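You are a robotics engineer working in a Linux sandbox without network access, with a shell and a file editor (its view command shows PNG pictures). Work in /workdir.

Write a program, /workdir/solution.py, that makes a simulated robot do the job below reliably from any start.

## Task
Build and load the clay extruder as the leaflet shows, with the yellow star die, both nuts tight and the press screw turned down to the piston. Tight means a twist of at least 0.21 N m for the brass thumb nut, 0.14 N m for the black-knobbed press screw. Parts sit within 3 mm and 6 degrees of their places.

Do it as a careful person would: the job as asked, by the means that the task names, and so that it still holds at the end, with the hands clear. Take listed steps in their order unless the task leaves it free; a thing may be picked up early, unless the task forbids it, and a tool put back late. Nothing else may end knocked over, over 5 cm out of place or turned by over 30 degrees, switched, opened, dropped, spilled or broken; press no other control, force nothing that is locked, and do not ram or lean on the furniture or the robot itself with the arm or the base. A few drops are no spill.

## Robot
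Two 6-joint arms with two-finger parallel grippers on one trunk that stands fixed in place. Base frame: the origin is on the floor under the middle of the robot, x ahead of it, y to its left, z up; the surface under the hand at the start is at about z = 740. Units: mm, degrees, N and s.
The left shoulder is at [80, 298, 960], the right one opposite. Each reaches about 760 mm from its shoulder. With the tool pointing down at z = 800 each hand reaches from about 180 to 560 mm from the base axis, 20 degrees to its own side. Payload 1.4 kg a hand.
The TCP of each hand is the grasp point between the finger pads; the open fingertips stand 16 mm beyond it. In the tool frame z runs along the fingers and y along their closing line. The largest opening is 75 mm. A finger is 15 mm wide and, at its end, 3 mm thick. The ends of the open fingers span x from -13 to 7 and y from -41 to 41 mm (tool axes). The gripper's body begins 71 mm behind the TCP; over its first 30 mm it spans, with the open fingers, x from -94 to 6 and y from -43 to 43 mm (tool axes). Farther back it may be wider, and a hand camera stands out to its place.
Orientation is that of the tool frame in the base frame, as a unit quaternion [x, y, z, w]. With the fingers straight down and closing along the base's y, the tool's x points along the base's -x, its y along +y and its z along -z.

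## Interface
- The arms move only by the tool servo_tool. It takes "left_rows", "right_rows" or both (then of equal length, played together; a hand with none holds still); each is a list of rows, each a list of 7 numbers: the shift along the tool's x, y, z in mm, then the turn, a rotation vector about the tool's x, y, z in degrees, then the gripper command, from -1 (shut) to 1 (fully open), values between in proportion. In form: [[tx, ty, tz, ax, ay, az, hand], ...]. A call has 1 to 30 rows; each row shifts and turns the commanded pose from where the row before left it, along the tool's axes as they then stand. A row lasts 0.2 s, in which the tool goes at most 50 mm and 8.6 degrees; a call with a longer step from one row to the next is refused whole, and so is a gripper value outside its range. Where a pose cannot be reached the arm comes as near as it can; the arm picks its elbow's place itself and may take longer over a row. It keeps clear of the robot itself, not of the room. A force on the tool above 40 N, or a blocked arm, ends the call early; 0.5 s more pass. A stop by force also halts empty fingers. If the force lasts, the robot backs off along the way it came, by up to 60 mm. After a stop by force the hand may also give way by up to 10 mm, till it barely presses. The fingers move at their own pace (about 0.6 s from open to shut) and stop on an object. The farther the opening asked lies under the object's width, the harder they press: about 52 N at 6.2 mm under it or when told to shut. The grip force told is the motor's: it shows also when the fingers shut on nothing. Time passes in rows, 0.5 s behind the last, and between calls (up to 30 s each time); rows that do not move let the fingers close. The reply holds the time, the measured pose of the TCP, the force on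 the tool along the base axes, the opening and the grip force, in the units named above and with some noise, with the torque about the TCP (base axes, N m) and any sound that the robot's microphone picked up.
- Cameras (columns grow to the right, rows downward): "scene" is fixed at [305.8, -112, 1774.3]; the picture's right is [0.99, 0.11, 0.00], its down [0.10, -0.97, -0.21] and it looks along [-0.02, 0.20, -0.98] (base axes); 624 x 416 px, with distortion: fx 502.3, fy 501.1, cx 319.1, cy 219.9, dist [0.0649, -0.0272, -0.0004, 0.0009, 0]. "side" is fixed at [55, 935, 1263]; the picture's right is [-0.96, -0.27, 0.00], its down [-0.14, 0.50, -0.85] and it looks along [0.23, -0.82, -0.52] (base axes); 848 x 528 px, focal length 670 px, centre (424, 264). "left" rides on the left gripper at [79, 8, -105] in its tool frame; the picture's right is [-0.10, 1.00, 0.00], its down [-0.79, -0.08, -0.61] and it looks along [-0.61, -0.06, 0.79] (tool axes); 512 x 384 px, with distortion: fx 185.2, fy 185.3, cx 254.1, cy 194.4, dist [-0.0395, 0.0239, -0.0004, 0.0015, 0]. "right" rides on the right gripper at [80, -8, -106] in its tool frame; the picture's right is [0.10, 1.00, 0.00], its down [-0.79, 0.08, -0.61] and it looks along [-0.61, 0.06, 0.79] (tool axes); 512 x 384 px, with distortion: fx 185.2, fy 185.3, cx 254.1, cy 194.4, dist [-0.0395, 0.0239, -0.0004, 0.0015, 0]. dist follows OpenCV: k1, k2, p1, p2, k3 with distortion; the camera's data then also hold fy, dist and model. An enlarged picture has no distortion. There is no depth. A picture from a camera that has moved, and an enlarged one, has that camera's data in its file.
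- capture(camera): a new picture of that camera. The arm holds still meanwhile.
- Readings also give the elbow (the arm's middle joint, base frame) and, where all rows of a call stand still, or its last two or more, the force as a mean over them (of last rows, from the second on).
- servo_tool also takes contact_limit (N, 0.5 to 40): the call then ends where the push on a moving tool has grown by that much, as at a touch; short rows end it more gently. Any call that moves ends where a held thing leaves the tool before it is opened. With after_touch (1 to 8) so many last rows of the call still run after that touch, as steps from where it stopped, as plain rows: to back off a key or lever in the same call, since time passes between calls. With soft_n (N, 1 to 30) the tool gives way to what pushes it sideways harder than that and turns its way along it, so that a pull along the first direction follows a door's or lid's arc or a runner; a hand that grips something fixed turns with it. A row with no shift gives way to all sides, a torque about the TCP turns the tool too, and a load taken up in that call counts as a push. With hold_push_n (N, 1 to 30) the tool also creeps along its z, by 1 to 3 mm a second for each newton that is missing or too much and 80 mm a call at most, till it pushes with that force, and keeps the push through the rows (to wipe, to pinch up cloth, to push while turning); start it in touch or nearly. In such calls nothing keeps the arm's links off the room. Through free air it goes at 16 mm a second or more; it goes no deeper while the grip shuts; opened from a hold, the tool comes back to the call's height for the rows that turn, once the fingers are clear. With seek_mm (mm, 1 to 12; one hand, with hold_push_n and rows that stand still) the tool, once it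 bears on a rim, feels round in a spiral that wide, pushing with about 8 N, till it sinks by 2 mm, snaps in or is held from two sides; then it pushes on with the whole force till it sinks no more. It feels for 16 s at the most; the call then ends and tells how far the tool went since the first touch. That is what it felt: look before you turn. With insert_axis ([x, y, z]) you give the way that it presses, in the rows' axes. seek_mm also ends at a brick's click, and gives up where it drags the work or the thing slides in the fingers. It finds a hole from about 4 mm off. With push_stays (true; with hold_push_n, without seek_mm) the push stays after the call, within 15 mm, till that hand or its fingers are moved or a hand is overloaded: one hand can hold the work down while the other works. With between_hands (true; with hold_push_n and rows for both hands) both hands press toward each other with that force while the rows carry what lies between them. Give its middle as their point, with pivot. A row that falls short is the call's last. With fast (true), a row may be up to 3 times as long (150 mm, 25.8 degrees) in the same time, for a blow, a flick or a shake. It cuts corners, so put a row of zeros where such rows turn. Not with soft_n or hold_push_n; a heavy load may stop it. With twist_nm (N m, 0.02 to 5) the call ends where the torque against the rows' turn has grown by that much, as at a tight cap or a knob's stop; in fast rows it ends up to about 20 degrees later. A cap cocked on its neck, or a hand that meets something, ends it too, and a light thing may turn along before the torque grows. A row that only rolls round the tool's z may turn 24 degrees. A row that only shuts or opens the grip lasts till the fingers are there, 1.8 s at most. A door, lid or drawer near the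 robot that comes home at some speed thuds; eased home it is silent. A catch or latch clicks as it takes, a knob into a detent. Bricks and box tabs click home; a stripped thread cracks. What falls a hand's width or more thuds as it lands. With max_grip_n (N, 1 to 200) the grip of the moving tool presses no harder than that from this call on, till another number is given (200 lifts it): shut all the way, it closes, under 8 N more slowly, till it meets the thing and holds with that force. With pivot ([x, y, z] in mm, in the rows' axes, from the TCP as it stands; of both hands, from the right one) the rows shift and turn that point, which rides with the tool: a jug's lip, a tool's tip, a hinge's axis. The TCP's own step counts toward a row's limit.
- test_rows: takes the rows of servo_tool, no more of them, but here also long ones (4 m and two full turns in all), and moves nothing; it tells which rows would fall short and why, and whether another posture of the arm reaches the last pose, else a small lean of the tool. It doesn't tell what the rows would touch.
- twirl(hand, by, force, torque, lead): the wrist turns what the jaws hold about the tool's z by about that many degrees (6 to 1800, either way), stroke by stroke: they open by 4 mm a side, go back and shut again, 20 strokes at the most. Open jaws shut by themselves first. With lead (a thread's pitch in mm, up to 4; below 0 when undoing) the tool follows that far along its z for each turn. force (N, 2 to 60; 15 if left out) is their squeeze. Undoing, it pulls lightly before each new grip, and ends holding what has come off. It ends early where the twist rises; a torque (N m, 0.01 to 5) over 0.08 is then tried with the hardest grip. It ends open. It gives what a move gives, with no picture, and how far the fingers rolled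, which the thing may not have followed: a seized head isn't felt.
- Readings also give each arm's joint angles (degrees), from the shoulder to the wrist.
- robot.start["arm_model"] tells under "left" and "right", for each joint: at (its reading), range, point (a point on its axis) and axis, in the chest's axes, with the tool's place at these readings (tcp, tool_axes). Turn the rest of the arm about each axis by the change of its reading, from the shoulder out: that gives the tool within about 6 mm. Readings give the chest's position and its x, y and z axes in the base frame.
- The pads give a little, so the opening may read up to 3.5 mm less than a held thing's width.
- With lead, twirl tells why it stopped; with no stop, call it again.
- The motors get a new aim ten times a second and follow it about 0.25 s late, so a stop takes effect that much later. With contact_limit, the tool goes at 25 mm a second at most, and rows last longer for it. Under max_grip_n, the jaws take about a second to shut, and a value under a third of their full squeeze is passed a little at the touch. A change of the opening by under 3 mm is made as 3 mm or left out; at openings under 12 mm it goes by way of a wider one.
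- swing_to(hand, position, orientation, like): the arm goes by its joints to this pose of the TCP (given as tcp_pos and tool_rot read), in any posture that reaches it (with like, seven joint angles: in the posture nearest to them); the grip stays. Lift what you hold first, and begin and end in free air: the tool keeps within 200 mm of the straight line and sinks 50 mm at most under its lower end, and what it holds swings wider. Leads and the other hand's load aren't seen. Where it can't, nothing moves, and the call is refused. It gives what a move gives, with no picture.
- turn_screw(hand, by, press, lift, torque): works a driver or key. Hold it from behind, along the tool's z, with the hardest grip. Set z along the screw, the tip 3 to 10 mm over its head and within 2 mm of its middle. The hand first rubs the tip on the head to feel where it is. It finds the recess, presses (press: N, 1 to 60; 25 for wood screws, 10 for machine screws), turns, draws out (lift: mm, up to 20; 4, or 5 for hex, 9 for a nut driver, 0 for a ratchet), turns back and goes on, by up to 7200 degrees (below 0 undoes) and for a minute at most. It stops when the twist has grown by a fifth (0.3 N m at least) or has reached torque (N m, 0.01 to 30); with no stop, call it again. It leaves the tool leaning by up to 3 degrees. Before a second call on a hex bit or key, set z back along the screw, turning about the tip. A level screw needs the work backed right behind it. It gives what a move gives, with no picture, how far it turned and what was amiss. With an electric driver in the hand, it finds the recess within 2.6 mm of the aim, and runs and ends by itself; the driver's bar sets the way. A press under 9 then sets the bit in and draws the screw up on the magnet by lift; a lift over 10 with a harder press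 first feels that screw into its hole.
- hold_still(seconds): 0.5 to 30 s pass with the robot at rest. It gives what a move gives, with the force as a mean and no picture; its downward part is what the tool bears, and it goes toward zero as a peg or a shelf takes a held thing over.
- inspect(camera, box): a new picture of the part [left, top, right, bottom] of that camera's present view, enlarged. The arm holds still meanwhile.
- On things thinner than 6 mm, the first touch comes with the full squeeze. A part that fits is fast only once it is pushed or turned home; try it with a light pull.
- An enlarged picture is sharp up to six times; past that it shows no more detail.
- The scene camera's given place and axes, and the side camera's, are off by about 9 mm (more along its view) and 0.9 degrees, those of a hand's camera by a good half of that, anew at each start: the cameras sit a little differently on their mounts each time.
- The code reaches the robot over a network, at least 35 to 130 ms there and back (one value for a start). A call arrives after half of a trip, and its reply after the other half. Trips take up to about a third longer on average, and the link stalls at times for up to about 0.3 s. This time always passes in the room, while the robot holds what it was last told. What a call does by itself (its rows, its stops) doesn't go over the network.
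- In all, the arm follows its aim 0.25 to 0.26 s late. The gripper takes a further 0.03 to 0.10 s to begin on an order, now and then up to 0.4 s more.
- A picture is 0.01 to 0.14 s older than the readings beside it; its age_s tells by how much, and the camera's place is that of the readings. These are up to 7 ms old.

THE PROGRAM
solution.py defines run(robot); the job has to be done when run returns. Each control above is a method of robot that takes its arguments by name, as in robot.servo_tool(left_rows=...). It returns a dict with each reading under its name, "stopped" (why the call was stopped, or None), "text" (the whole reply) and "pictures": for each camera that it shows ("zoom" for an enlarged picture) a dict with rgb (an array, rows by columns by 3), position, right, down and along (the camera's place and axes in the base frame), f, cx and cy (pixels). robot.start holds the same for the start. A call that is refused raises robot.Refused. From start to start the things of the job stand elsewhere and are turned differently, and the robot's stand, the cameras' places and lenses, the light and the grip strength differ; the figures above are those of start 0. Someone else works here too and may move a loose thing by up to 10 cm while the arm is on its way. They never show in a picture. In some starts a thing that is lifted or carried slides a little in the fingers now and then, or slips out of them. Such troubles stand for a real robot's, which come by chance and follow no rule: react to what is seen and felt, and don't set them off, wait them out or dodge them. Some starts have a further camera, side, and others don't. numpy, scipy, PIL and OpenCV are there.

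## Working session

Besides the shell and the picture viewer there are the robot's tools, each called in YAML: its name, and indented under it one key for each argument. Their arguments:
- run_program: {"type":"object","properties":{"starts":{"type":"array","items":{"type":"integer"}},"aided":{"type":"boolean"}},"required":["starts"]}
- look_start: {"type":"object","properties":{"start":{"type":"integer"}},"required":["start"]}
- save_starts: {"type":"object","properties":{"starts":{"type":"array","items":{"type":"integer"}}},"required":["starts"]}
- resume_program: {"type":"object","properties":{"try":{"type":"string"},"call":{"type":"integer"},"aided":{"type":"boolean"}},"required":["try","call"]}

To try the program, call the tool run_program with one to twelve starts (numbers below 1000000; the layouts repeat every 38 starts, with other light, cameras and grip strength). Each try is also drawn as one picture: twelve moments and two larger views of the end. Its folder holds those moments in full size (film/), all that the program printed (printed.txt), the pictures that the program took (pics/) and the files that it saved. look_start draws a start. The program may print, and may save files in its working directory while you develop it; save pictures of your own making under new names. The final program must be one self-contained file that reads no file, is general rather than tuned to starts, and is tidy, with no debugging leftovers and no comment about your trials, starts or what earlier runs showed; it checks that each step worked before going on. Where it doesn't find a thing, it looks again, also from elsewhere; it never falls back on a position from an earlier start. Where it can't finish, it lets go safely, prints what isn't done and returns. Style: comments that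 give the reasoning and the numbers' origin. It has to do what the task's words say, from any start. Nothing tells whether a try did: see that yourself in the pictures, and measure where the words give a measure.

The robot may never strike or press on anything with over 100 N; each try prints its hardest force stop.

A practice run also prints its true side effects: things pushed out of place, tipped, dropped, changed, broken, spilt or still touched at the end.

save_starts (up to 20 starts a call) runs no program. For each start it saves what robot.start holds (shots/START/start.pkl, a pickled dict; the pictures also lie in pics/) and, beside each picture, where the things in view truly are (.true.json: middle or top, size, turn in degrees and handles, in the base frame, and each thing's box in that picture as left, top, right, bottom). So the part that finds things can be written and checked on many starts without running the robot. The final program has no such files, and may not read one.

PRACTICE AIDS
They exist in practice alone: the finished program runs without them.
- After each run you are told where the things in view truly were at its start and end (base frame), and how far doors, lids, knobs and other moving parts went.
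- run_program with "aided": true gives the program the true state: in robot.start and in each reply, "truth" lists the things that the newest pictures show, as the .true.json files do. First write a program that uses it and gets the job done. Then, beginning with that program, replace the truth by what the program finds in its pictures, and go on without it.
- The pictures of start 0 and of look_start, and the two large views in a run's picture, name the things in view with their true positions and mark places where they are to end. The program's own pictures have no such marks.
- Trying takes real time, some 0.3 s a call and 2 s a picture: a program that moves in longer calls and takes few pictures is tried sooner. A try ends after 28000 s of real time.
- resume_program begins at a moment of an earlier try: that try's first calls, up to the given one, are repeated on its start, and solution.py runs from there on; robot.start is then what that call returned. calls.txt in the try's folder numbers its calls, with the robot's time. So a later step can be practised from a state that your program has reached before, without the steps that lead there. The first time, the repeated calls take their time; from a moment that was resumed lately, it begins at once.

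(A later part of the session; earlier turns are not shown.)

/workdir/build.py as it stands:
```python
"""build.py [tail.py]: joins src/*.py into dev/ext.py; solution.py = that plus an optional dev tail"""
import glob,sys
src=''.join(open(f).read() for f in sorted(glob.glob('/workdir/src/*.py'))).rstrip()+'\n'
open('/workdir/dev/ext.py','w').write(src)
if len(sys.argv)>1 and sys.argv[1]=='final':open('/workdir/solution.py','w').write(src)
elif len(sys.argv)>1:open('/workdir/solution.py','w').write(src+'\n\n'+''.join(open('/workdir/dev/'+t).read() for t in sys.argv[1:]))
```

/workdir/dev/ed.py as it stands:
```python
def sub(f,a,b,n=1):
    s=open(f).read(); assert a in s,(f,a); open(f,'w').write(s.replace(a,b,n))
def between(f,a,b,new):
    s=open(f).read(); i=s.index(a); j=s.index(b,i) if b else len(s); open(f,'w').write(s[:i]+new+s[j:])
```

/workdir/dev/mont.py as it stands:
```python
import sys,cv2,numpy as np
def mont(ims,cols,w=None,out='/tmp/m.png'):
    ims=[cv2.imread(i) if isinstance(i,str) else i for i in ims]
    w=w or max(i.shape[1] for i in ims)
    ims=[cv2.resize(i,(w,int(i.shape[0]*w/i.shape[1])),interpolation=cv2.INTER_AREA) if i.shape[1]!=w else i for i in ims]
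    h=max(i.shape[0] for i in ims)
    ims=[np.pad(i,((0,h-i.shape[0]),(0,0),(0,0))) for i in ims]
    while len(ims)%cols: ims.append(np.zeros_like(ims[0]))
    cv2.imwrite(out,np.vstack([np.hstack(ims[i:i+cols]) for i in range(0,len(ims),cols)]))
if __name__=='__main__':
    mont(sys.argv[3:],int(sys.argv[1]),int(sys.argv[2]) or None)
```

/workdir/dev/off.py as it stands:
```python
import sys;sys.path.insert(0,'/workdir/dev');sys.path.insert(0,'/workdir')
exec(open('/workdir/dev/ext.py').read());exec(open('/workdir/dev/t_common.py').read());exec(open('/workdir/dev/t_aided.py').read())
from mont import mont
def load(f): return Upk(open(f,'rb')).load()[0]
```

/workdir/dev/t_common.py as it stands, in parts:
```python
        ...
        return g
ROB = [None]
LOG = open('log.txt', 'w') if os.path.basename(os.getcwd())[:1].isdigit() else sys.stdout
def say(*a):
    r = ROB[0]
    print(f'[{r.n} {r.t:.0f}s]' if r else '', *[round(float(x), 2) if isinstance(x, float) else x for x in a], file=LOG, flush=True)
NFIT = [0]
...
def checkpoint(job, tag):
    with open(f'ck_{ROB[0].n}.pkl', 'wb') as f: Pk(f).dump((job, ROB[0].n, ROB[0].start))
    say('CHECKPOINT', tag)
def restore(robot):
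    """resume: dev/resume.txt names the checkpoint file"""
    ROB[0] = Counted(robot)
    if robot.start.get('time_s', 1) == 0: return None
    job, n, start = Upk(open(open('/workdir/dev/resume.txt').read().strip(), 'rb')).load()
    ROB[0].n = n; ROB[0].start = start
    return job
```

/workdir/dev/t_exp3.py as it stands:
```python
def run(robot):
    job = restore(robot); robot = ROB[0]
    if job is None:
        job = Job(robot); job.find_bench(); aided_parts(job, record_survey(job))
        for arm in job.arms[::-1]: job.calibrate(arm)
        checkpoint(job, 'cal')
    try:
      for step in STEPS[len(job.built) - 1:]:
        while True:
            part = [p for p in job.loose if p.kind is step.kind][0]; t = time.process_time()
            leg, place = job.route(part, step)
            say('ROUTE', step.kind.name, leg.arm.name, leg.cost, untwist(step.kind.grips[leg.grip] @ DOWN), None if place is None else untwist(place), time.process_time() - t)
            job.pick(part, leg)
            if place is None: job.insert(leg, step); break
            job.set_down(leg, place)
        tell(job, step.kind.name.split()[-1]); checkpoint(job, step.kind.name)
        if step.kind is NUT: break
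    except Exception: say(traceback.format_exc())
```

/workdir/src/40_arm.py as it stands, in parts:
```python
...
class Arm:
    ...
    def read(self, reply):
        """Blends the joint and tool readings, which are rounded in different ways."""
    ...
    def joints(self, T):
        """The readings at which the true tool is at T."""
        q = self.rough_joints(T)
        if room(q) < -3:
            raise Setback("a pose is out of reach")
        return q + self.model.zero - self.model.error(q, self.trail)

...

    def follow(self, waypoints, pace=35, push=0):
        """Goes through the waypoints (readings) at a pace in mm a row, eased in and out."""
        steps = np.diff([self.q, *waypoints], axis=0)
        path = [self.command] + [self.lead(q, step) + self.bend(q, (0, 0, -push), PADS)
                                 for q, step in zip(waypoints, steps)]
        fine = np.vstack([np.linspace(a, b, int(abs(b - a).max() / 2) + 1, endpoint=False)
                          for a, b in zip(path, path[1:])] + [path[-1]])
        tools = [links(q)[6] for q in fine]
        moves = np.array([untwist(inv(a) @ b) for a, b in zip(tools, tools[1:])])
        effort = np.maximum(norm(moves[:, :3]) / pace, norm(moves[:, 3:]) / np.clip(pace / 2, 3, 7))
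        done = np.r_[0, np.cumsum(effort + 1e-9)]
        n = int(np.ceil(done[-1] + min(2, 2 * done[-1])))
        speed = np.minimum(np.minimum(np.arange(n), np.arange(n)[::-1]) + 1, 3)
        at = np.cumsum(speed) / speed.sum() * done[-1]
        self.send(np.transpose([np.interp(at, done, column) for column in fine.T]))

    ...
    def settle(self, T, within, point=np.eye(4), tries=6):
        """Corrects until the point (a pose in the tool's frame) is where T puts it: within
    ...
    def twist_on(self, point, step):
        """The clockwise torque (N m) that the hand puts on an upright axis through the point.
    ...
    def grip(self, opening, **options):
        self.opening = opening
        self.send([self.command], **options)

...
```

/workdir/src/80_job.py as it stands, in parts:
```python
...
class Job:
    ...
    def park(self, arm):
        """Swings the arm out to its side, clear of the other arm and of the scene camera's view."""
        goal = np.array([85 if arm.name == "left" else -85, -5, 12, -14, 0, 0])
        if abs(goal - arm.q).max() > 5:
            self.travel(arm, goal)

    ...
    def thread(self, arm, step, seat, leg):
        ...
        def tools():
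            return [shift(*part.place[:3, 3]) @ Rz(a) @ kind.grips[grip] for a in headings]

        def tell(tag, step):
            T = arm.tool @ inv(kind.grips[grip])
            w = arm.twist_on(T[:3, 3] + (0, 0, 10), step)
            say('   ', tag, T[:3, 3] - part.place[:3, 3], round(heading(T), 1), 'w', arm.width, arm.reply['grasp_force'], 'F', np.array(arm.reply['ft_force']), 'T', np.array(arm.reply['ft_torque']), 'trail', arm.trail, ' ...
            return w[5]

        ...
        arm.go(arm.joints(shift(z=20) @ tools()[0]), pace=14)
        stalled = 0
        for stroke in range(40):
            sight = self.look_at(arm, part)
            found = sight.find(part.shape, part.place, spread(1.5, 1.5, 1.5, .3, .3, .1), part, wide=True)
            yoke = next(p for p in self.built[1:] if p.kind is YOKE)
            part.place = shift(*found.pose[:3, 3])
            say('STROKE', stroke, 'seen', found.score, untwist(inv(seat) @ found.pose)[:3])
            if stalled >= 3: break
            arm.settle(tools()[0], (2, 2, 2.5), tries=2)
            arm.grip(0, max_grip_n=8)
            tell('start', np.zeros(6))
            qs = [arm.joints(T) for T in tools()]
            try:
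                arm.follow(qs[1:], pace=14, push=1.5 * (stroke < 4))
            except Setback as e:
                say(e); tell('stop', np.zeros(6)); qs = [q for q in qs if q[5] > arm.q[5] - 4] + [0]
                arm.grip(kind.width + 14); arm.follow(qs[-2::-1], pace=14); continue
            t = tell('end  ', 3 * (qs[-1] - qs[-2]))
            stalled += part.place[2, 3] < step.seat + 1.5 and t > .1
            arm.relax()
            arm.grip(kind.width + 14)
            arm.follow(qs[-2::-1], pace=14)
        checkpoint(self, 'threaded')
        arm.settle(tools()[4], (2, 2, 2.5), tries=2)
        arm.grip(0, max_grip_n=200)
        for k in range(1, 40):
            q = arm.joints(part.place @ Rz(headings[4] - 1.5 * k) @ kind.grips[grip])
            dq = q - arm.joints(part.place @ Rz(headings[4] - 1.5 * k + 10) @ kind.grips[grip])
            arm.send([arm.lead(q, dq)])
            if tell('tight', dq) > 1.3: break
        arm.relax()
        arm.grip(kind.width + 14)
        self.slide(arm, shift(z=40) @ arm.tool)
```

```bash
cd /workdir; sed -n '/STROKES/,$p' runs/021_start2/log.txt | grep -v -E "settled|start \[" | sed -E 's/ F \[[^]]*\]//' | cut -c1-220
```

```text
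[437 554s] STROKES 0.78 [-1.31  0.   21.39  0.   -7.5   0.  ] 45
[440 558s] STROKE 0 seen 0.6 [ -0.28   1.08 145.84]
[444 567s]     end   [-0.27 -1.86  1.25] -75.1 w 27.6 6.0 T [-0.03  0.07  0.07] trail [ 0.51  0.29 -0.08 -1.55  0.05 -0.19] est [ 0.14 -0.3   1.46  0.01 -0.03  0.01]
[448 573s] STROKE 1 seen 0.65 [  0.1    1.15 145.76]
[451 581s]     end   [-0.47 -2.65 -0.75] -74.8 w 29.2 9.6 T [0.01 0.   0.05] trail [ 0.5   0.69 -0.4  -1.36 -0.31 -0.01] est [-0.01 -0.5   1.08  0.   -0.01  0.03]
[455 588s] STROKE 2 seen 0.66 [ -0.32   1.18 144.94]
[458 595s]     end   [-0.28 -3.44 -0.16] -74.6 w 27.6 5.4 T [ 0.   -0.07  0.06] trail [ 0.55  0.54 -0.26 -1.67 -0.62  0.13] est [ 0.02 -0.72  1.21 -0.01 -0.01  0.06]
[462 602s] STROKE 3 seen 0.68 [  0.58   1.22 145.27]
[465 610s]     end   [-0.65 -2.58  0.13] -74.5 w 29.2 7.5 T [0.05 0.04 0.04] trail [ 0.51  0.27  0.18 -1.91 -0.42  0.22] est [ 0.13 -0.64  1.19 -0.01 -0.03  0.08]
[469 616s] STROKE 4 seen 0.66 [  0.28   1.15 144.67]
[472 624s]     end   [-0.18 -3.85  1.55] -75.0 w 27.6 4.5 T [-0.01 -0.06  0.07] trail [ 0.42  0.7   0.2  -1.69 -0.61 -0.15] est [-0.05 -0.68  0.35 -0.   -0.02  0.02]
[476 631s] STROKE 5 seen 0.65 [  0.27   1.19 144.23]
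[479 638s]     end   [-0.36 -2.97  0.43] -74.5 w 29.2 10.5 T [ 0.   -0.06  0.08] trail [ 0.49  0.75  0.29 -1.71 -0.64  0.17] est [-0.03 -0.67  0.13 -0.01 -0.02  0.08]
[483 645s] STROKE 6 seen 0.64 [ -0.1    1.08 143.36]
[486 652s]     end   [-0.3  -2.29 -1.19] -74.7 w 27.6 6.4 T [ 0.   -0.09  0.09] trail [ 0.58  0.98  0.4  -1.88 -0.6  -0.08] est [ 0.04 -0.55 -0.51 -0.02 -0.01  0.04]
[490 659s] STROKE 7 seen 0.62 [  0.19   1.69 143.56]
[493 667s]     end   [-0.17 -2.96 -0.11] -74.8 w 29.2 7.4 T [-0.01  0.    0.06] trail [ 0.53  0.55  0.91 -2.34 -0.77 -0.21] est [ 0.16 -0.78 -0.29 -0.03 -0.03  0.03]
[497 674s] STROKE 8 seen 0.62 [ -0.24   1.01 142.84]
[500 681s]     end   [ 0.02 -3.71  1.46] -74.6 w 27.6 6.2 T [-0.03 -0.04  0.06] trail [ 0.49  0.44  0.58 -2.1  -0.67  0.03] est [ 0.04 -0.76  0.43 -0.02 -0.02  0.07]
[504 688s] STROKE 9 seen 0.6 [ -0.29   1.75 142.67]
[507 695s]     end   [-0.05 -1.35  0.67] -74.8 w 29.2 9.5 T [-0.01 -0.04  0.08] trail [ 0.63  0.56  0.71 -1.98 -0.57 -0.26] est [ 0.05 -0.52  0.   -0.03 -0.02  0.02]
[511 702s] STROKE 10 seen 0.6 [ -0.33   1.4  142.3 ]
[513 708s]     end   [ 0.64 -2.8   1.08] -74.7 w 27.6 6.6 T [0.02 0.07 0.03] trail [ 0.48  0.59  0.63 -2.23 -0.56 -0.08] est [ 0.18 -0.7   0.03 -0.01 -0.02  0.05]
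[517 714s] STROKE 11 seen 0.59 [ -0.08   1.51 142.28]
[521 723s]     end   [-0.3  -2.88 -1.27] -74.5 w 29.2 9.9 T [-0.01 -0.01  0.05] trail [ 0.46  0.84  0.42 -1.75 -0.41  0.12] est [ 0.04 -0.56 -0.35 -0.   -0.01  0.08]
[525 729s] STROKE 12 seen 0.59 [ -0.33   1.28 141.76]
[527 736s]     end   [ 0.02 -4.32  0.88] -75.0 w 27.6 5.0 T [ 0.03 -0.01  0.07] trail [ 0.4   0.26  1.04 -2.39 -0.77 -0.18] est [ 0.23 -0.93 -0.08 -0.02 -0.03  0.04]
[531 742s] STROKE 13 seen 0.6 [ -0.25   1.65 141.53]
[533 749s]     end   [ 0.24 -2.14  0.52] -74.7 w 29.2 6.9 T [0.02 0.09 0.07] trail [ 0.55  0.48  0.78 -2.1  -0.57 -0.16] est [ 0.18 -0.63 -0.16 -0.02 -0.02  0.04]
[537 756s] STROKE 14 seen 0.61 [ -0.26   1.85 141.38]
[540 764s]     end   [ 1.   -4.45  0.33] -75.0 w 27.6 4.6 T [0.   0.09 0.05] trail [ 0.43  0.2   1.28 -2.79 -0.73 -0.24] est [ 0.42 -0.91 -0.3  -0.02 -0.04  0.04]
[544 770s] STROKE 15 seen 0.61 [ -0.36   1.96 141.06]
[548 779s]     end   [-0.68 -2.03 -2.88] -74.7 w 29.2 8.0 T [ 0.03 -0.09  0.07] trail [ 0.67  0.95  0.89 -2.14 -0.71 -0.23] est [ 0.06 -0.6  -1.04 -0.03 -0.01  0.03]
[552 785s] STROKE 16 seen 0.6 [ -0.45   1.36 140.33]
[555 793s]     end   [ 1.1  -3.6   0.79] -74.7 w 27.6 5.5 T [ 0.01 -0.07  0.08] trail [ 0.61  0.39  0.84 -2.4  -0.7  -0.2 ] est [ 0.17 -0.78  0.15 -0.03 -0.02  0.04]
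[559 800s] STROKE 17 seen 0.62 [ -0.33   1.15 140.19]
[561 807s]     end   [0.06 1.15 0.06] -74.7 w 29.6 7.1 T [0.02 0.1  0.06] trail [ 0.79  0.51  1.   -2.07 -0.33 -0.47] est [ 0.11 -0.27 -0.29 -0.03 -0.02 -0.  ]
[565 813s] STROKE 18 seen 0.64 [ -0.65   1.77 139.77]
[567 820s]     end   [ 1.04 -3.24  1.38] -74.7 w 27.6 5.3 T [-0.04  0.02  0.06] trail [ 0.59  0.56  0.59 -2.17 -0.75 -0.22] est [ 0.07 -0.79  0.18 -0.03 -0.01  0.03]
[571 826s] STROKE 19 seen 0.63 [ -0.47   1.58 139.32]
[573 833s] the left arm was stopped: stopped in row 18 (left hand): the held thing left the tool; the commanded pose is now the measured one
[573 833s]     stop [  9.81 -24.39   2.44] -66.9 w 4.8 0.1 T [-0.07 -0.06  0.05] trail [0. 0. 0. 0. 0. 0.] est [-0.57 -0.22  1.32  0.06 -0.    0.13]
[576 839s] STROKE 20 seen 0.64 [ -0.51   1.69 138.72]
[580 845s] the left arm was stopped: stopped in row 6 (left hand): the held thing left the tool; the commanded pose is now the measured one
[580 845s]     stop [ 1.19 -2.41  1.87] 14.9 w 27.6 8.0 T [0.07 0.06 0.23] trail [0. 0. 0. 0. 0. 0.] est [-0.15 -0.6   0.64  0.03 -0.    0.06]
[583 848s] STROKE 21 seen 0.63 [ -0.5    0.64 138.16]
[587 857s]     end   [-1.67 -1.17 -1.93] -74.4 w 28.0 3.9 T [ 0.01 -0.07  0.04] trail [ 0.14  1.36 -0.66 -0.62  0.73  0.57] est [-0.41 -0.3  -0.38  0.02  0.    0.09]
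[591 864s] STROKE 22 seen 0.63 [ -0.54   0.3  138.1 ]
[595 873s]     end   [-1.4  -0.38 -1.28] -74.8 w 28.0 4.7 T [-0.05  0.05  0.02] trail [ 0.09  1.29 -0.62 -0.45  0.39  0.31] est [-0.49 -0.35 -0.14 -0.    0.01  0.01]
[599 880s] STROKE 23 seen 0.61 [ -0.75   0.   138.53]
[603 888s] the left arm was stopped: stopped in row 15 (left hand): the held thing left the tool; the commanded pose is now the measured one
[603 888s]     stop [-1.51 -1.28 -0.57] -39.0 w 28.4 7.2 T [ 0.   -0.02  0.01] trail [0. 0. 0. 0. 0. 0.] est [-0.06 -0.17  0.54 -0.01  0.01  0.03]
[606 893s] STROKE 24 seen 0.62 [ -1.37   0.28 138.49]
[609 901s]     end   [-0.73 -0.69  0.78] -75.0 w 28.0 4.0 T [-0.02  0.01 -0.04] trail [-0.02  0.96 -0.49 -0.71  0.53  0.21] est [-0.36 -0.24  0.33 -0.   -0.   -0.02]
[613 907s] STROKE 25 seen 0.61 [ -1.26   0.15 138.84]
[617 914s] the left arm was stopped: stopped in row 8 (left hand): the held thing left the tool; the commanded pose is now the measured one
[617 914s]     stop [ 3.62 -1.11  1.49] 5.6 w 28.0 7.5 T [-0.03  0.02  0.04] trail [0. 0. 0. 0. 0. 0.] est [-0.04  0.03  0.44 -0.    0.    0.06]
[620 917s] STROKE 26 seen 0.6 [ -1.36   0.48 138.48]
[624 924s] the left arm was stopped: stopped in row 8 (left hand): the held thing left the tool; the commanded pose is now the measured one
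[624 924s]     stop [ 3.25 -1.37  0.25] 6.1 w 28.0 7.1 T [-0.04  0.02  0.06] trail [0. 0. 0. 0. 0. 0.] est [-0.06  0.06  0.52 -0.    0.    0.05]
[627 927s] STROKE 27 seen 0.61 [ -0.93   0.44 138.69]
[630 934s]     end   [  2.05 -13.67   1.59] -75.3 w 27.2 4.4 T [ 0.07 -0.05  0.12] trail [-0.45  0.78 -0.56 -2.09 -1.7   0.33] est [-0.1  -2.16  0.37 -0.03  0.    0.01]
[634 941s] STROKE 28 seen 0.62 [ -1.34   0.75 138.08]
[638 950s]     end   [ 1.32 -7.92 -1.04] -75.7 w 27.6 3.9 T [-0.01 -0.03  0.03] trail [-0.23  1.09 -0.46 -1.73 -1.05 -0.37] est [-0.06 -1.36 -0.39 -0.03  0.   -0.07]
[642 957s] STROKE 29 seen 0.61 [ -0.83   0.96 138.36]
[645 965s] the left arm was stopped: stopped in row 16 (left hand): the held thing left the tool; the commanded pose is now the measured one
[645 965s]     stop [ 15.61 -20.39   1.09] -51.3 w 0.0 0.1 T [-0.02 -0.04 -0.03] trail [0. 0. 0. 0. 0. 0.] est [-0.05  0.06  0.43 -0.01  0.    0.08]
[648 970s] STROKE 30 seen 0.63 [ -1.27   1.73 138.16]
[652 977s] the left arm was stopped: stopped in row 8 (left hand): the held thing left the tool; the commanded pose is now the measured one
[652 977s]     stop [ 4.01 -2.49  2.04] 1.8 w 28.8 6.4 T [-0.03  0.02  0.03] trail [0. 0. 0. 0. 0. 0.] est [ 0.18 -0.14  0.45 -0.01  0.01  0.04]
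[655 981s] STROKE 31 seen 0.62 [ -0.5    1.34 138.64]
[658 989s]     end   [  1.96 -18.64   0.31] -75.9 w 21.2 2.3 T [ 0.01 -0.09  0.05] trail [-0.68  1.04 -0.6  -2.01 -1.77  0.36] est [-0.08 -2.61 -0.02 -0.02  0.    0.01]
[659 990s] Traceback (most recent call last):
  File "solution.py", line 1574, in run
    if place is None: job.insert(leg, step); break
                      ~~~~~~~~~~^^^^^^^^^^^
  File "solution.py", line 1384, in insert
    return self.thread(arm, step, seat, leg)
           ~~~~~~~~~~~^^^^^^^^^^^^^^^^^^^^^^
  File "solution.py", line 1437, in thread
    arm.relax()
    ~~~~~~~~~^^
  File "solution.py", line 787, in relax
    self.send(np.linspace(self.command, self.q + self.lag.mean(0), 3)[1:])
    ~~~~~~~~~^^^^^^^^^^^^^^^^^^^^^^^^^^^^^^^^^^^^^^^^^^^^^^^^^^^^^^^^^^^^^
  File "solution.py", line 699, in send
    raise Setback(f"the {self.name} arm was stopped: {reply['stopped']}")
<run_path>.Setback: the left arm was stopped: stopped in row 2 (left hand): the held thing left the tool; the commanded pose is now the measured one
```

```bash
cd /workdir
cat > /tmp/e.py <<'E'
exec(open('dev/ed.py').read())
f='src/40_arm.py'
sub(f,'def follow(self, waypoints, pace=35, push=0):','def follow(self, waypoints, pace=35, push=0, **options):')
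sub(f,'for column in fine.T]))','for column in fine.T]), **options)')
f='src/80_job.py'
between(f,'''            if stalled >= 3: break''','''        checkpoint(self, 'threaded')''','''            if stalled: break
            if stroke == 0: arm.settle(tools()[0], (2, 2, 2.5), tries=2)
            arm.grip(0, max_grip_n=30)
            qs = [arm.joints(T) for T in tools()]
            try:
                arm.follow(qs[1:], pace=14, push=1.5 * (stroke < 3), twist_nm=.15)
                t = tell('end  ', 3 * (qs[-1] - qs[-2]))
            except Setback as e:
                say(e); tell('stop', np.zeros(6)); stalled = part.place[2, 3] < step.seat + 1.5
            arm.grip(kind.width + 14)
            arm.follow([q for q in qs[::-1] if q[5] > arm.q[5] + 2] or qs[:1], pace=14)
''')
sub(f,'''        arm.settle(tools()[4], (2, 2, 2.5), tries=2)''','''        arm.follow(qs[1:5], pace=14)
        arm.settle(tools()[4], (2, 2, 2.5), tries=2)''')
sub(f,"for k in range(1, 40):","for k in range(1, 45):")
sub(f,"> 1.3: break","> 2.5: break")
sub('dev/t_common.py',"f'[{r.n} {r.t:.0f}s]'","f'[{r.n} {r.t:.0f}s {time.time() - T0:.0f}r]'")
sub('dev/t_common.py',"ROB = [None]","ROB = [None]; T0 = time.time()")
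E
python3 /tmp/e.py; python3 build.py t_common.py t_aided.py t_exp3.py
```

```text
(no output)
```

resume_program:
  try: "019_start2"
  call: 398
  aided: true

```text
start 2: the program ran to its end; ended at 852 s after 195 calls; force stops 0; side effects: none; picture: runs/022_start2/film.png
truly, at the start (base frame, mm): white catch tile middle [326.0, 220.0, 758.0], turned -178.0 degrees; silver die holder middle [318.0, 410.0, 758.0], turned 109.0 degrees; yellow star die middle [338.0, 45.0, 758.0], turned -90.0 degrees; aluminium barrel middle [443.0, 285.0, 782.0], turned -90.0 degrees; terracotta clay slug middle [572.0, 452.0, 772.0], turned 71.0 degrees; black piston middle [418.0, 406.0, 764.0], turned -176.0 degrees; steel spacer tube middle [538.0, 280.0, 789.0], turned -90.0 degrees; steel spacer tube middle [538.0, 350.0, 789.0], turned -90.0 degrees; red yoke middle [409.0, -56.0, 759.0], turned -77.0 degrees; brass thumb nut middle [309.0, -259.0, 759.0], turned -141.0 degrees; brass thumb nut middle [303.0, -125.0, 759.0], turned 165.0 degrees; black-knobbed press screw middle [493.0, -118.0, 767.0], turned 98.0 degrees; green strip die middle [338.0, -35.0, 758.0], turned -90.0 degrees; blue coil die middle [338.0, 125.0, 758.0], turned -90.0 degrees; extruder parts board middle [438.0, 120.0, 761.0], turned -90.0 degrees; red extruder stand middle [483.0, 120.0, 827.0], turned -90.0 degrees
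truly, at the end (base frame, mm): white catch tile middle [483.0, 123.0, 767.0], turned -180.0 degrees; silver die holder middle [481.0, 123.0, 800.0], turned -90.0 degrees; aluminium barrel middle [480.0, 124.0, 836.0], turned -165.0 degrees; black piston middle [480.0, 125.0, 867.0], turned 136.0 degrees; steel spacer tube middle [482.0, 179.0, 843.0], turned -105.0 degrees; steel spacer tube middle [482.0, 65.0, 843.0], turned -120.0 degrees; red yoke middle [482.0, 122.0, 888.0], turned -90.0 degrees; brass thumb nut middle [482.0, 179.0, 898.0], turned -111.0 degrees; brass thumb nut middle [303.0, -125.0, 759.0], turned 165.0 degrees; black-knobbed press screw middle [488.0, -118.0, 767.0], turned 144.0 degrees; red extruder stand middle [482.0, 122.0, 827.0], turned -90.0 degrees; extruder parts board middle [438.0, 120.0, 761.0], turned -90.0 degrees; blue coil die middle [338.0, 125.0, 758.0], turned -90.0 degrees; extruder leaflet middle [747.0, 76.0, 873.0], turned -85.0 degrees; green strip die middle [338.0, -35.0, 758.0], turned -90.0 degrees
```

```bash
cd /workdir; head -2 runs/022_start2/log.txt; sed -n '/STROKES/,$p' runs/022_start2/log.txt | grep -v -E "settled|start \[" | sed -E 's/ F \[[^]]*\]//; s/ +/ /g' | tail -n +30 | cut -c1-200
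```

```text
[398 0s 0r] ROUTE thumb nut left 1.19 [ -6.09   0.    21.29   0.   -37.5    0.  ] None 0.02
[400 512s 4r]   measure thumb nut [ 0.51 -3.06  2.4 ] 0.17
[516 741s 407r] STROKE 14 seen 0.59 [ -1.26 1.48 140.31]
[518 750s 435r] end [-0.97 -0.5 -1.91] -74.8 w 28.8 25.8 T [-0.01 -0.13 0.05] trail [ 0.66 0.35 1.26 -2.07 -0.37 -0.14] est [ 0.21 -0.42 -0.96 -0.01 -0.03 0.03]
[521 755s 440r] STROKE 15 seen 0.62 [ -1. 1.86 140.35]
[523 764s 472r] end [-0.62 -1.14 -1.63] -74.8 w 27.2 28.3 T [0.03 0.08 0.07] trail [ 0.72 0.09 1.59 -2.44 -0.75 -0.28] est [ 0.32 -0.69 -0.95 -0.03 -0.03 0. ]
[526 770s 477r] STROKE 16 seen 0.6 [ -1.29 2.13 139.89]
[528 777s 504r] end [-0.4 0.34 -0.83] -74.5 w 28.8 26.6 T [-0.05 -0.19 0.08] trail [ 0.84 0.26 1.15 -2. -0.59 -0.09] est [ 0.17 -0.48 -0.62 -0.04 -0.02 0.03]
[531 783s 509r] STROKE 17 seen 0.61 [ -1.31 2.21 139.29]
[533 791s 536r] end [-0.67 -2.03 -3.02] -74.8 w 27.2 28.1 T [-0.13 -0.26 0.04] trail [ 0.75 0.54 1.14 -2.14 -1.04 -0.27] est [ 0.16 -0.82 -1.28 -0.04 -0.02 -0. ]
[536 796s 542r] STROKE 18 seen 0.62 [ -1.32 2.93 139.19]
[538 803s 566r] the left arm was stopped: stopped in row 14 (left hand): the torque grew by the amount asked; the commanded pose is now the measured one
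[538 803s 566r] stop [-0.24 -4.08 -3.17] -31.0 w 28.8 25.7 T [-0.03 0.01 -0.03] trail [0. 0. 0. 0. 0. 0.] est [-0.25 -0.28 0.57 0.07 -0. 0.1 ]
[541 808s 570r] STROKE 19 seen 0.63 [ -1.59 0.86 137.9 ]
[541 808s 570r] CHECKPOINT threaded
[546 814s 578r] tight [-1.12 -1.6 0.49] 14.8 w 28.4 59.2 T [ 0.16 -0.01 0.17] trail [ 0.1 -0.36 -0.28 1.84 0.72 1.51] est [-0.71 0.07 0.42 0.08 0.02 0.27]
[547 815s 581r] tight [-1.26 -2.04 0.52] 13.4 w 28.4 58.7 T [0.14 0.06 0.19] trail [ 0.12 -0.38 -0.23 1.88 0.74 1.79] est [-0.74 0.05 0.49 0.08 0.02 0.31]
[548 815s 583r] tight [-1.14 -2. 0.56] 12.1 w 28.4 58.9 T [0.19 0.04 0.19] trail [ 0.15 -0.4 -0.15 1.8 0.7 1.94] est [-0.71 0.02 0.49 0.08 0.02 0.34]
[549 816s 586r] tight [-1.17 -2.48 0.88] 10.7 w 28.4 59.1 T [0.24 0.06 0.29] trail [ 0.14 -0.44 -0.09 1.73 0.66 2.09] est [-0.7 -0.05 0.57 0.08 0.01 0.36]
[550 817s 589r] tight [-1.07 -2.08 0.62] 9.4 w 28.4 59.5 T [0.23 0.04 0.28] trail [ 0.21 -0.39 -0.05 1.7 0.62 2.25] est [-0.69 -0.07 0.49 0.07 0.01 0.39]
[551 818s 593r] tight [-1.11 -1.71 0.68] 7.9 w 28.4 58.8 T [ 0.2 -0.04 0.25] trail [ 0.27 -0.4 0.04 1.64 0.57 2.22] est [-0.66 -0.06 0.49 0.06 0.01 0.38]
[552 818s 595r] tight [-1.04 -1.88 0.56] 6.9 w 28.4 59.0 T [0.06 0.01 0.32] trail [ 0.28 -0.37 0.06 1.62 0.64 2.65] est [-0.65 -0.08 0.46 0.07 0.01 0.46]
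[553 819s 598r] tight [-1.12 -1.88 0.56] 5.5 w 28.4 59.4 T [0.08 0.06 0.28] trail [ 0.28 -0.33 0.07 1.62 0.66 2.73] est [-0.65 -0.08 0.45 0.07 0.01 0.47]
[554 820s 601r] tight [-1.08 -1.93 0.43] 4.0 w 28.4 59.1 T [0.08 0.13 0.37] trail [ 0.3 -0.3 0.11 1.56 0.62 2.79] est [-0.63 -0.11 0.4 0.07 0.01 0.48]
[555 821s 603r] tight [-1.14 -1.88 0.74] 2.8 w 28.4 58.8 T [0.17 0.08 0.42] trail [ 0.31 -0.34 0.18 1.52 0.68 3.05] est [-0.62 -0.12 0.48 0.07 0.01 0.52]
[556 822s 606r] tight [-1.15 -1.97 0.47] 1.8 w 28.4 59.3 T [0.01 0.04 0.38] trail [ 0.31 -0.26 0.14 1.53 0.78 3.52] est [-0.63 -0.13 0.41 0.07 0.01 0.6 ]
[557 822s 609r] tight [-1.09 -2.25 0.72] 0.3 w 28.4 59.5 T [-0.01 0.07 0.55] trail [ 0.28 -0.26 0.13 1.44 0.81 3.54] est [-0.6 -0.15 0.47 0.08 0. 0.6 ]
[558 823s 612r] tight [-1.14 -2.09 0.59] -0.9 w 28.4 59.1 T [0.08 0.09 0.45] trail [ 0.28 -0.21 0.1 1.4 0.88 3.83] est [-0.6 -0.14 0.44 0.08 0. 0.66]
[559 824s 614r] tight [-0.78 -2.06 0.7 ] -2.4 w 28.4 59.1 T [0.17 0.05 0.49] trail [ 0.34 -0.2 0.08 1.24 0.77 3.81] est [-0.55 -0.2 0.45 0.07 0. 0.65]
[560 825s 617r] tight [-0.75 -1.95 0.65] -3.8 w 28.4 58.5 T [0.06 0.03 0.53] trail [ 0.4 -0.16 0.08 1.14 0.67 3.8 ] est [-0.54 -0.24 0.42 0.06 0.01 0.65]
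[561 825s 620r] tight [-0.93 -1.7 0.35] -4.9 w 28.4 58.9 T [0.19 0. 0.57] trail [ 0.47 -0.1 0.07 1.1 0.62 4.12] est [-0.56 -0.27 0.33 0.06 0.01 0.7 ]
[562 826s 623r] tight [-0.88 -1.45 0.35] -6.4 w 28.4 59.8 T [ 0.19 -0.08 0.57] trail [ 0.55 -0.05 0.03 1.03 0.5 4.1 ] est [-0.55 -0.29 0.33 0.05 0.01 0.69]
[563 827s 626r] tight [-0.66 -1.4 0.38] -7.8 w 28.4 59.3 T [-0.13 0.05 0.59] trail [ 0.54 0.01 -0.04 0.95 0.64 4.19] est [-0.51 -0.23 0.34 0.05 0.01 0.71]
[564 828s 629r] tight [-0.55 -1.55 0.45] -8.9 w 28.4 59.2 T [0.21 0.02 0.61] trail [ 0.59 0.06 -0.1 0.87 0.56 4.55] est [-0.52 -0.32 0.36 0.05 0.01 0.77]
[565 828s 633r] tight [-0.54 -1.41 0.42] -10.4 w 28.8 59.2 T [0. 0.07 0.64] trail [ 0.59 0.11 -0.14 0.81 0.63 4.61] est [-0.5 -0.28 0.35 0.05 0.01 0.78]
[566 829s 636r] tight [-0.03 -1.55 0.5 ] -12.3 w 28.8 58.8 T [0.04 0.08 0.56] trail [ 0.67 0.2 -0.27 0.7 0.33 4.13] est [-0.47 -0.37 0.37 0.03 0.02 0.69]
[567 830s 640r] tight [-0.14 -1.7 0.52] -13.8 w 28.8 58.9 T [-0.14 0.13 0.53] trail [ 0.58 0.25 -0.32 0.65 0.57 4.18] est [-0.44 -0.28 0.38 0.05 0.01 0.71]
[568 831s 643r] tight [-0.03 -1.84 0.71] -15.8 w 28.8 59.2 T [-0.07 0.07 0.49] trail [ 0.51 0.21 -0.27 0.47 0.61 3.82] est [-0.37 -0.26 0.4 0.05 0.01 0.64]
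[569 832s 646r] tight [-0.27 -1.72 0.33] -17.6 w 28.8 59.3 T [-0.05 -0.04 0.44] trail [ 0.58 0.19 -0.12 0.28 0.31 3.48] est [-0.35 -0.37 0.25 0.03 0.01 0.58]
[570 832s 649r] tight [-0.16 -1.95 0.55] -19.7 w 28.8 58.4 T [0.01 0.05 0.4 ] trail [ 0.55 0.22 -0.18 0.2 0.24 2.98] est [-0.33 -0.36 0.32 0.03 0.01 0.49]
[571 833s 651r] tight [-0.15 -1.94 0.31] -21.6 w 28.8 58.7 T [-0.06 0.01 0.34] trail [ 0.49 0.3 -0.22 0.13 0.3 2.62] est [-0.3 -0.3 0.25 0.03 0.01 0.43]
[572 834s 655r] tight [ 0.19 -2.2 0.9 ] -23.5 w 28.8 58.8 T [ 0.09 -0.01 0.34] trail [ 0.44 0.33 -0.37 0.1 0.31 2.27] est [-0.29 -0.28 0.44 0.04 0.01 0.37]
[573 834s 658r] tight [ 0.33 -2.15 0.79] -25.2 w 28.8 59.3 T [-0.02 0.03 0.22] trail [ 0.42 0.42 -0.46 0.06 0.28 1.99] est [-0.29 -0.26 0.43 0.04 0.01 0.32]
[574 835s 662r] tight [ 0.5 -2.15 0.78] -26.6 w 28.8 59.0 T [0. 0.02 0.22] trail [ 0.44 0.46 -0.5 -0.04 0.24 2.06] est [-0.26 -0.29 0.41 0.03 0.01 0.33]
[575 836s 664r] tight [ 0.29 -2.35 0.89] -28.8 w 28.4 58.8 T [ 0.15 -0.02 0.12] trail [ 0.36 0.34 -0.28 -0.27 0.27 1.55] est [-0.18 -0.26 0.38 0.03 0.01 0.25]
[576 837s 667r] tight [ 0.02 -2.28 0.69] -30.5 w 28.4 59.3 T [ 0.08 -0.1 0.08] trail [ 0.34 0.32 -0.17 -0.4 0.22 1.32] est [-0.16 -0.27 0.31 0.03 0. 0.21]
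[577 838s 669r] tight [ 0.44 -2.39 0.7 ] -32.7 w 28.0 59.4 T [ 0.17 -0.08 0.05] trail [ 0.32 0.38 -0.24 -0.5 0.14 0.7 ] est [-0.12 -0.25 0.32 0.03 0. 0.1 ]
[578 838s 672r] tight [ 1.04 -2.93 0.44] -34.6 w 28.0 58.9 T [ 0.02 0.03 -0.01] trail [ 0.23 0.48 -0.32 -0.66 0.2 0.35] est [-0.04 -0.23 0.22 0.04 0. 0.04]
[579 839s 676r] tight [ 1.26 -3.12 0.72] -36.1 w 27.6 59.0 T [ 0.02 -0.01 -0.09] trail [ 0.21 0.5 -0.37 -0.76 0.16 0.34] est [-0.02 -0.27 0.29 0.04 0. 0.04]
[580 840s 681r] tight [ 1.53 -3.5 0.67] -38.3 w 27.2 58.8 T [-0.05 -0.05 -0.18] trail [ 0.18 0.58 -0.47 -0.8 0.04 -0.26] est [-0.02 -0.28 0.3 0.03 0.01 -0.07]
[581 841s 685r] tight [ 1.22 -3.35 0.6 ] -38.8 w 27.2 58.7 T [ 0.07 -0.05 -0.03] trail [ 0.22 0.61 -0.47 -0.88 0.07 0.49] est [-0.03 -0.36 0.26 0.03 0. 0.06]
[582 842s 688r] tight [ 1.33 -3.65 0.46] -39.6 w 26.8 59.0 T [-0.05 -0.04 0.1 ] trail [ 0.26 0.69 -0.55 -0.98 0.06 1.15] est [-0.02 -0.47 0.21 0.03 0. 0.17]
[583 842s 693r] tight [ 2.06 -3.28 0.87] -40.4 w 26.8 59.0 T [0.04 0.01 0.28] trail [ 0.37 0.75 -0.69 -1.06 0.04 1.77] est [ 0.02 -0.53 0.32 0.03 0.01 0.28]
[584 843s 697r] tight [ 1.63 -4.25 0.79] -41.7 w 26.8 58.4 T [0.11 0.01 0.33] trail [ 0.26 0.78 -0.69 -1.11 0.24 2.17] est [ 0.04 -0.56 0.3 0.05 0. 0.35]
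[585 844s 701r] tight [ 1.68 -3.96 0.46] -42.1 w 26.8 59.3 T [-0.08 0.11 0.37] trail [ 0.3 0.85 -0.67 -1.21 0.31 3.11] est [ 0.08 -0.66 0.18 0.05 -0. 0.52]
[586 844s 705r] tight [ 1.01 -4.34 0.41] -42.9 w 26.8 59.2 T [ 0.09 -0.05 0.55] trail [ 0.31 0.9 -0.67 -1.16 0.3 3.77] est [ 0.02 -0.76 0.17 0.06 -0. 0.63]
[587 845s 709r] tight [ 1.99 -4.57 0.8 ] -44.0 w 26.8 58.8 T [ 0.13 -0.06 0.61] trail [ 0.36 0.84 -0.6 -1.47 0.24 4.23] est [ 0.16 -0.9 0.22 0.05 -0. 0.71]
[588 846s 713r] tight [ 1.94 -4.59 0.85] -45.0 w 26.8 58.7 T [0.07 0.21 0.71] trail [ 0.42 0.79 -0.46 -1.63 0.18 4.64] est [ 0.22 -1.01 0.19 0.05 -0.01 0.78]
[589 847s 717r] tight [ 1.01 -4.4 0.78] -46.3 w 26.8 58.8 T [ 0.06 -0.14 0.82] trail [ 0.44 0.88 -0.52 -1.43 0.18 4.89] est [ 0.1 -0.99 0.23 0.05 -0. 0.82]
[593 852s 725r] TRUTH brass thumb nut [ -1. 59. 146.] -111.0 0
[593 852s 725r] TRUTH brass thumb nut [-180. -245. 7.] 165.0 0
[593 852s 725r] CHECKPOINT thumb nut
```

```bash
cd /workdir
cat > dev/t_exp5.py <<'E'
def run(robot):
    restore(robot); robot = ROB[0]
    job = Job(robot); arm = job.arms[0]
    job.park(job.arms[1])
    for q in ([30,20,-10,-30,-35,-80],[30,20,-10,-20,-35,-95],[30,20,-10,-12,-35,-105],[30,20,-10,-7,-35,-112],[30,20,-10,-7,-35,0],[30,20,-10,-7,0,-112],[30,20,-10,-7,35,-112],[30,20,-10,-7,35,112],[30,20,-10,-7,-35,112],[30,20,-10,-30,-60,-112],[30,20,-10,-30,60,-112],[30,20,-10,-30,60,112],[30,20,-10,-30,-60,112],[30,20,-10,-7,60,0],[30,20,-10,-7,-60,0],[30,20,-10,-90,70,0],[30,20,-10,-90,70,100],[30,20,-10,-90,70,-100],[30,20,-10,-130,0,0],[30,10,20,-150,30,0],[30,20,-10,-30,0,0]):
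        q = np.array(q, float)
        try: arm.follow([q], 42)
        except Setback as e: say(e)
        say(q, 'miss', arm.q - q, [l for l in robot.last['text'].split('\n') if 'short' in l or 'reach' in l or 'clear' in l])
E
python3 build.py t_common.py t_exp5.py
```

```text
(no output)
```

run_program:
  starts: [2]

```text
start 2: the program ran to its end; ended at 98 s after 26 calls; force stops 0; side effects: none; picture: runs/023_start2/film.png
truly, at the start (base frame, mm): white catch tile middle [326.0, 220.0, 758.0], turned -178.0 degrees; silver die holder middle [318.0, 410.0, 758.0], turned 109.0 degrees; yellow star die middle [338.0, 45.0, 758.0], turned -90.0 degrees; aluminium barrel middle [443.0, 285.0, 782.0], turned -90.0 degrees; terracotta clay slug middle [572.0, 452.0, 772.0], turned 71.0 degrees; black piston middle [418.0, 406.0, 764.0], turned -176.0 degrees; steel spacer tube middle [538.0, 280.0, 789.0], turned -90.0 degrees; steel spacer tube middle [538.0, 350.0, 789.0], turned -90.0 degrees; red yoke middle [409.0, -56.0, 759.0], turned -77.0 degrees; brass thumb nut middle [309.0, -259.0, 759.0], turned -141.0 degrees; brass thumb nut middle [303.0, -125.0, 759.0], turned 165.0 degrees; black-knobbed press screw middle [493.0, -118.0, 767.0], turned 98.0 degrees; green strip die middle [338.0, -35.0, 758.0], turned -90.0 degrees; blue coil die middle [338.0, 125.0, 758.0], turned -90.0 degrees; extruder parts board middle [438.0, 120.0, 761.0], turned -90.0 degrees; red extruder stand middle [483.0, 120.0, 827.0], turned -90.0 degrees
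truly, at the end (base frame, mm): white catch tile middle [326.0, 220.0, 758.0], turned -178.0 degrees; silver die holder middle [318.0, 410.0, 758.0], turned 109.0 degrees; yellow star die middle [338.0, 45.0, 758.0], turned -90.0 degrees; aluminium barrel middle [443.0, 285.0, 782.0], turned -90.0 degrees; terracotta clay slug middle [572.0, 452.0, 772.0], turned 71.0 degrees; black piston middle [418.0, 406.0, 764.0], turned -176.0 degrees; steel spacer tube middle [538.0, 280.0, 789.0], turned -90.0 degrees; steel spacer tube middle [538.0, 350.0, 789.0], turned -90.0 degrees; red yoke middle [409.0, -56.0, 759.0], turned -77.0 degrees; brass thumb nut middle [309.0, -259.0, 759.0], turned -141.0 degrees; brass thumb nut middle [303.0, -125.0, 759.0], turned 165.0 degrees; black-knobbed press screw middle [493.0, -118.0, 767.0], turned 98.0 degrees; blue coil die middle [338.0, 125.0, 758.0], turned -90.0 degrees; red extruder stand middle [483.0, 120.0, 827.0], turned -90.0 degrees; extruder parts board middle [438.0, 120.0, 761.0], turned -90.0 degrees
```

```bash
cd /workdir; cat runs/023_start2/log.txt | cut -c1-250
```

```text
[2 8s 4r] [ 30.  20. -10. -30. -35. -80.] miss [-0.06  0.05  0.3   0.16  0.22 -0.2 ] []
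[3 9s 4r] [ 30.  20. -10. -20. -35. -95.] miss [-0.01  0.02 -0.01 -0.33  0.09  0.08] []
[4 10s 5r] [  30.   20.  -10.  -12.  -35. -105.] miss [-0.11  0.   -0.02 -0.51  0.19  0.22] []
[5 12s 6r] [  30.   20.  -10.   -7.  -35. -112.] miss [-0.1   0.02  0.29 -0.7   0.2   0.21] []
[6 16s 7r] [ 30.  20. -10.  -7. -35.   0.] miss [ 0.04 -0.    0.06  0.47 -0.02 -0.07] []
[7 20s 9r] [  30.   20.  -10.   -7.    0. -112.] miss [ 0.07 -0.18 -0.14 -0.42  0.19 -0.21] []
[8 23s 10r] [  30.   20.  -10.   -7.   35. -112.] miss [ 0.05 -0.09  0.12 -0.07 -0.1  -0.31] []
[10 31s 14r] [ 30.  20. -10.  -7.  35. 112.] miss [ 0.01  0.22 -0.39  0.23  0.23 -0.02] []
[11 34s 16r] [ 30.  20. -10.  -7. -35. 112.] miss [-0.07  0.53 -0.58  0.6   0.33 -0.01] []
[13 42s 20r] [  30.   20.  -10.  -30.  -60. -112.] miss [ 0.15  0.18  0.09  0.1  -0.   -0.21] []
[14 47s 22r] [  30.   20.  -10.  -30.   60. -112.] miss [ 0.08 -0.52  0.1  -0.49 -0.09  0.2 ] []
[16 55s 26r] [ 30.  20. -10. -30.  60. 112.] miss [ 0.12  0.4  -0.29  0.1   0.22 -0.19] []
[17 60s 28r] [ 30.  20. -10. -30. -60. 112.] miss [ 0.09  0.51  0.06  0.67  0.12 -0.39] []
[18 65s 30r] [ 30.  20. -10.  -7.  60.   0.] miss [ 0.09 -0.42  0.21 -0.7  -0.02 -0.29] []
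[19 70s 33r] [ 30.  20. -10.  -7. -60.   0.] miss [ 0.08  0.69 -1.07  1.41  0.13 -0.4 ] []
[20 75s 35r] [ 30.  20. -10. -90.  70.   0.] miss [ 0.1   0.1   0.21 -0.09 -0.06  0.3 ] []
[21 79s 37r] [ 30.  20. -10. -90.  70. 100.] miss [-0.13  0.1  -0.26 -0.19  0.12 -0.07] []
[23 87s 40r] [  30.   20.  -10.  -90.   70. -100.] miss [-0.16  0.08  0.2   0.4   0.01 -0.18] []
[24 92s 42r] [  30.   20.  -10. -130.    0.    0.] miss [-0.12  0.13 -0.38  0.2  -0.    0.09] []
[25 94s 43r] [  30.   10.   20. -150.   30.    0.] miss [-0.14  0.41 -0.32  0.11  0.32 -0.12] []
[26 98s 45r] [ 30.  20. -10. -30.   0.   0.] miss [-0.01  0.12 -0.1  -0.21  0.1   0.18] []
```

```bash
cd /workdir; ls shots/0 shots/0/pics; python3 dev/mont.py 3 624 $(for s in 1 3 7 10 13 15 16 18 19; do ls shots/$s/pics/*scene.png; done); python3 - <<'E'
import json,glob,numpy as np
P={}
for s in range(20):
    T=json.load(open(glob.glob(f'/workdir/shots/{s}/pics/*scene.true.json')[0]))
    T=T['things'] if isinstance(T,dict) and 'things' in T else T
    if s==0: print(T[0] if isinstance(T,list) else list(T))
    S=[t for t in T if 'stand' in t['name']]
    if not S: print(s,'no stand'); continue
    S=np.array(S[0]['centre']); S[2]=752
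    for t in T: P.setdefault(t['name'],[]).append(tuple(int(v) for v in np.round(np.array(t['centre'])-S)))
for k,v in P.items(): print(k,len(v),' '.join('%d,%d,%d'%p for p in sorted(set(v)))[:420])
E
```

```text
shots/0:
pics
start.pkl

shots/0/pics:
000_left.json
000_left.png
000_left.true.json
000_right.json
000_right.png
000_right.true.json
000_scene.json
000_scene.png
000_scene.true.json
000_side.json
000_side.png
000_side.true.json
{'name': 'white catch tile', 'centre': [243.0, 205.0, 758.0], 'size': [50.0, 50.0, 13.0], 'yaw': -90.0, 'tilt': 0, 'foot_top_z': [752.0, 765.0], 'box': [293, 150, 319, 176]}
6 no stand
7 no stand
white catch tile 18 -173,68,6 -163,94,6 -163,108,6 -157,100,6 -155,85,6 -140,85,6 -137,117,6 -134,-72,6 -126,103,6 -121,93,6 -112,85,6 -109,78,6 -107,88,6
silver die holder 18 -166,209,6 -165,290,6 -163,333,6 -161,214,6 -158,329,6 -156,289,6 -155,201,6 -154,220,6 -146,252,6 -145,246,6 -142,254,6 -137,266,6 -121,358,6 -118,391,5 -104,299,6 -66,386,5 53,330,6 73,347,6
yellow star die 18 -174,-80,6 -145,-75,6 -132,-74,6 -122,-75,6 -114,-84,6 -109,-86,6 -100,-76,6 -96,-81,6 -94,-86,6 48,-143,6 91,-134,6 94,27,6 97,90,6 103,-19,6 104,-105,6
aluminium barrel 18 -142,148,30 -84,167,30 -78,174,30 -40,165,30 -13,168,30 -4,179,30
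terracotta clay slug 18 -125,220,20 -117,213,20 -83,253,20 -73,244,20 -61,421,7 -56,426,8 -53,411,8 -47,426,7 -38,319,20 -18,310,20 -4,423,8 8,269,20 14,428,7 23,321,20 23,337,20 87,304,20 89,332,20 127,291,8
black piston 18 -208,201,7 -152,332,12 -74,391,7 -66,347,12 -65,286,12 -58,307,12 -52,368,12 -43,419,0 -38,357,12 -11,320,12 14,305,12 37,309,12 38,271,12 72,303,12 117,287,7 124,289,0 131,254,0 131,268,0
steel spacer tube 36 55,160,37 55,230,37
red yoke 18 -85,-198,7 -79,-216,7 -74,-176,7 -70,-228,7 -60,-215,7 -34,-223,7 -29,-185,7 -28,-184,7 -27,-215,7 -20,-185,7 -11,-160,7
brass thumb nut 36 -180,-245,7 -176,-371,7 -175,-240,7 -174,-379,7 -173,-288,7 -166,-373,7 -166,-357,7 -162,-326,7 -160,-294,7 -149,-394,2 -139,-370,7 -138,-359,7 -132,-251,7 -121,-315,7 -119,-391,-2 -114,-365,7 -113,-316,7 -112,-295,7 -105,-278,7 -98,-321,7 -92,-323,7 -42,-314,7 3,-270,7 23,-276,7 25,-276,7 28,-305,7 33,-312,7 33,-277,7 37,-297,7 40,-309,7 82,-263,7 82,-255,7 88,-263,7 102,-270,7 120,-254,2
black-knobbed press screw 18 -75,-133,15 -4,-129,15 10,-238,15 11,-143,15 38,-138,15 38,-137,15 39,-126,15 74,-134,15 80,91,15 88,-146,15 89,59,15 96,-200,15 101,-126,8 104,-75,9 129,-87,3 146,-255,3 146,-136,3 156,-214,3
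green strip die 18 -145,-155,6
blue coil die 18 -145,5,6
extruder parts board 18 -45,0,9
red extruder stand 18 0,0,75
```

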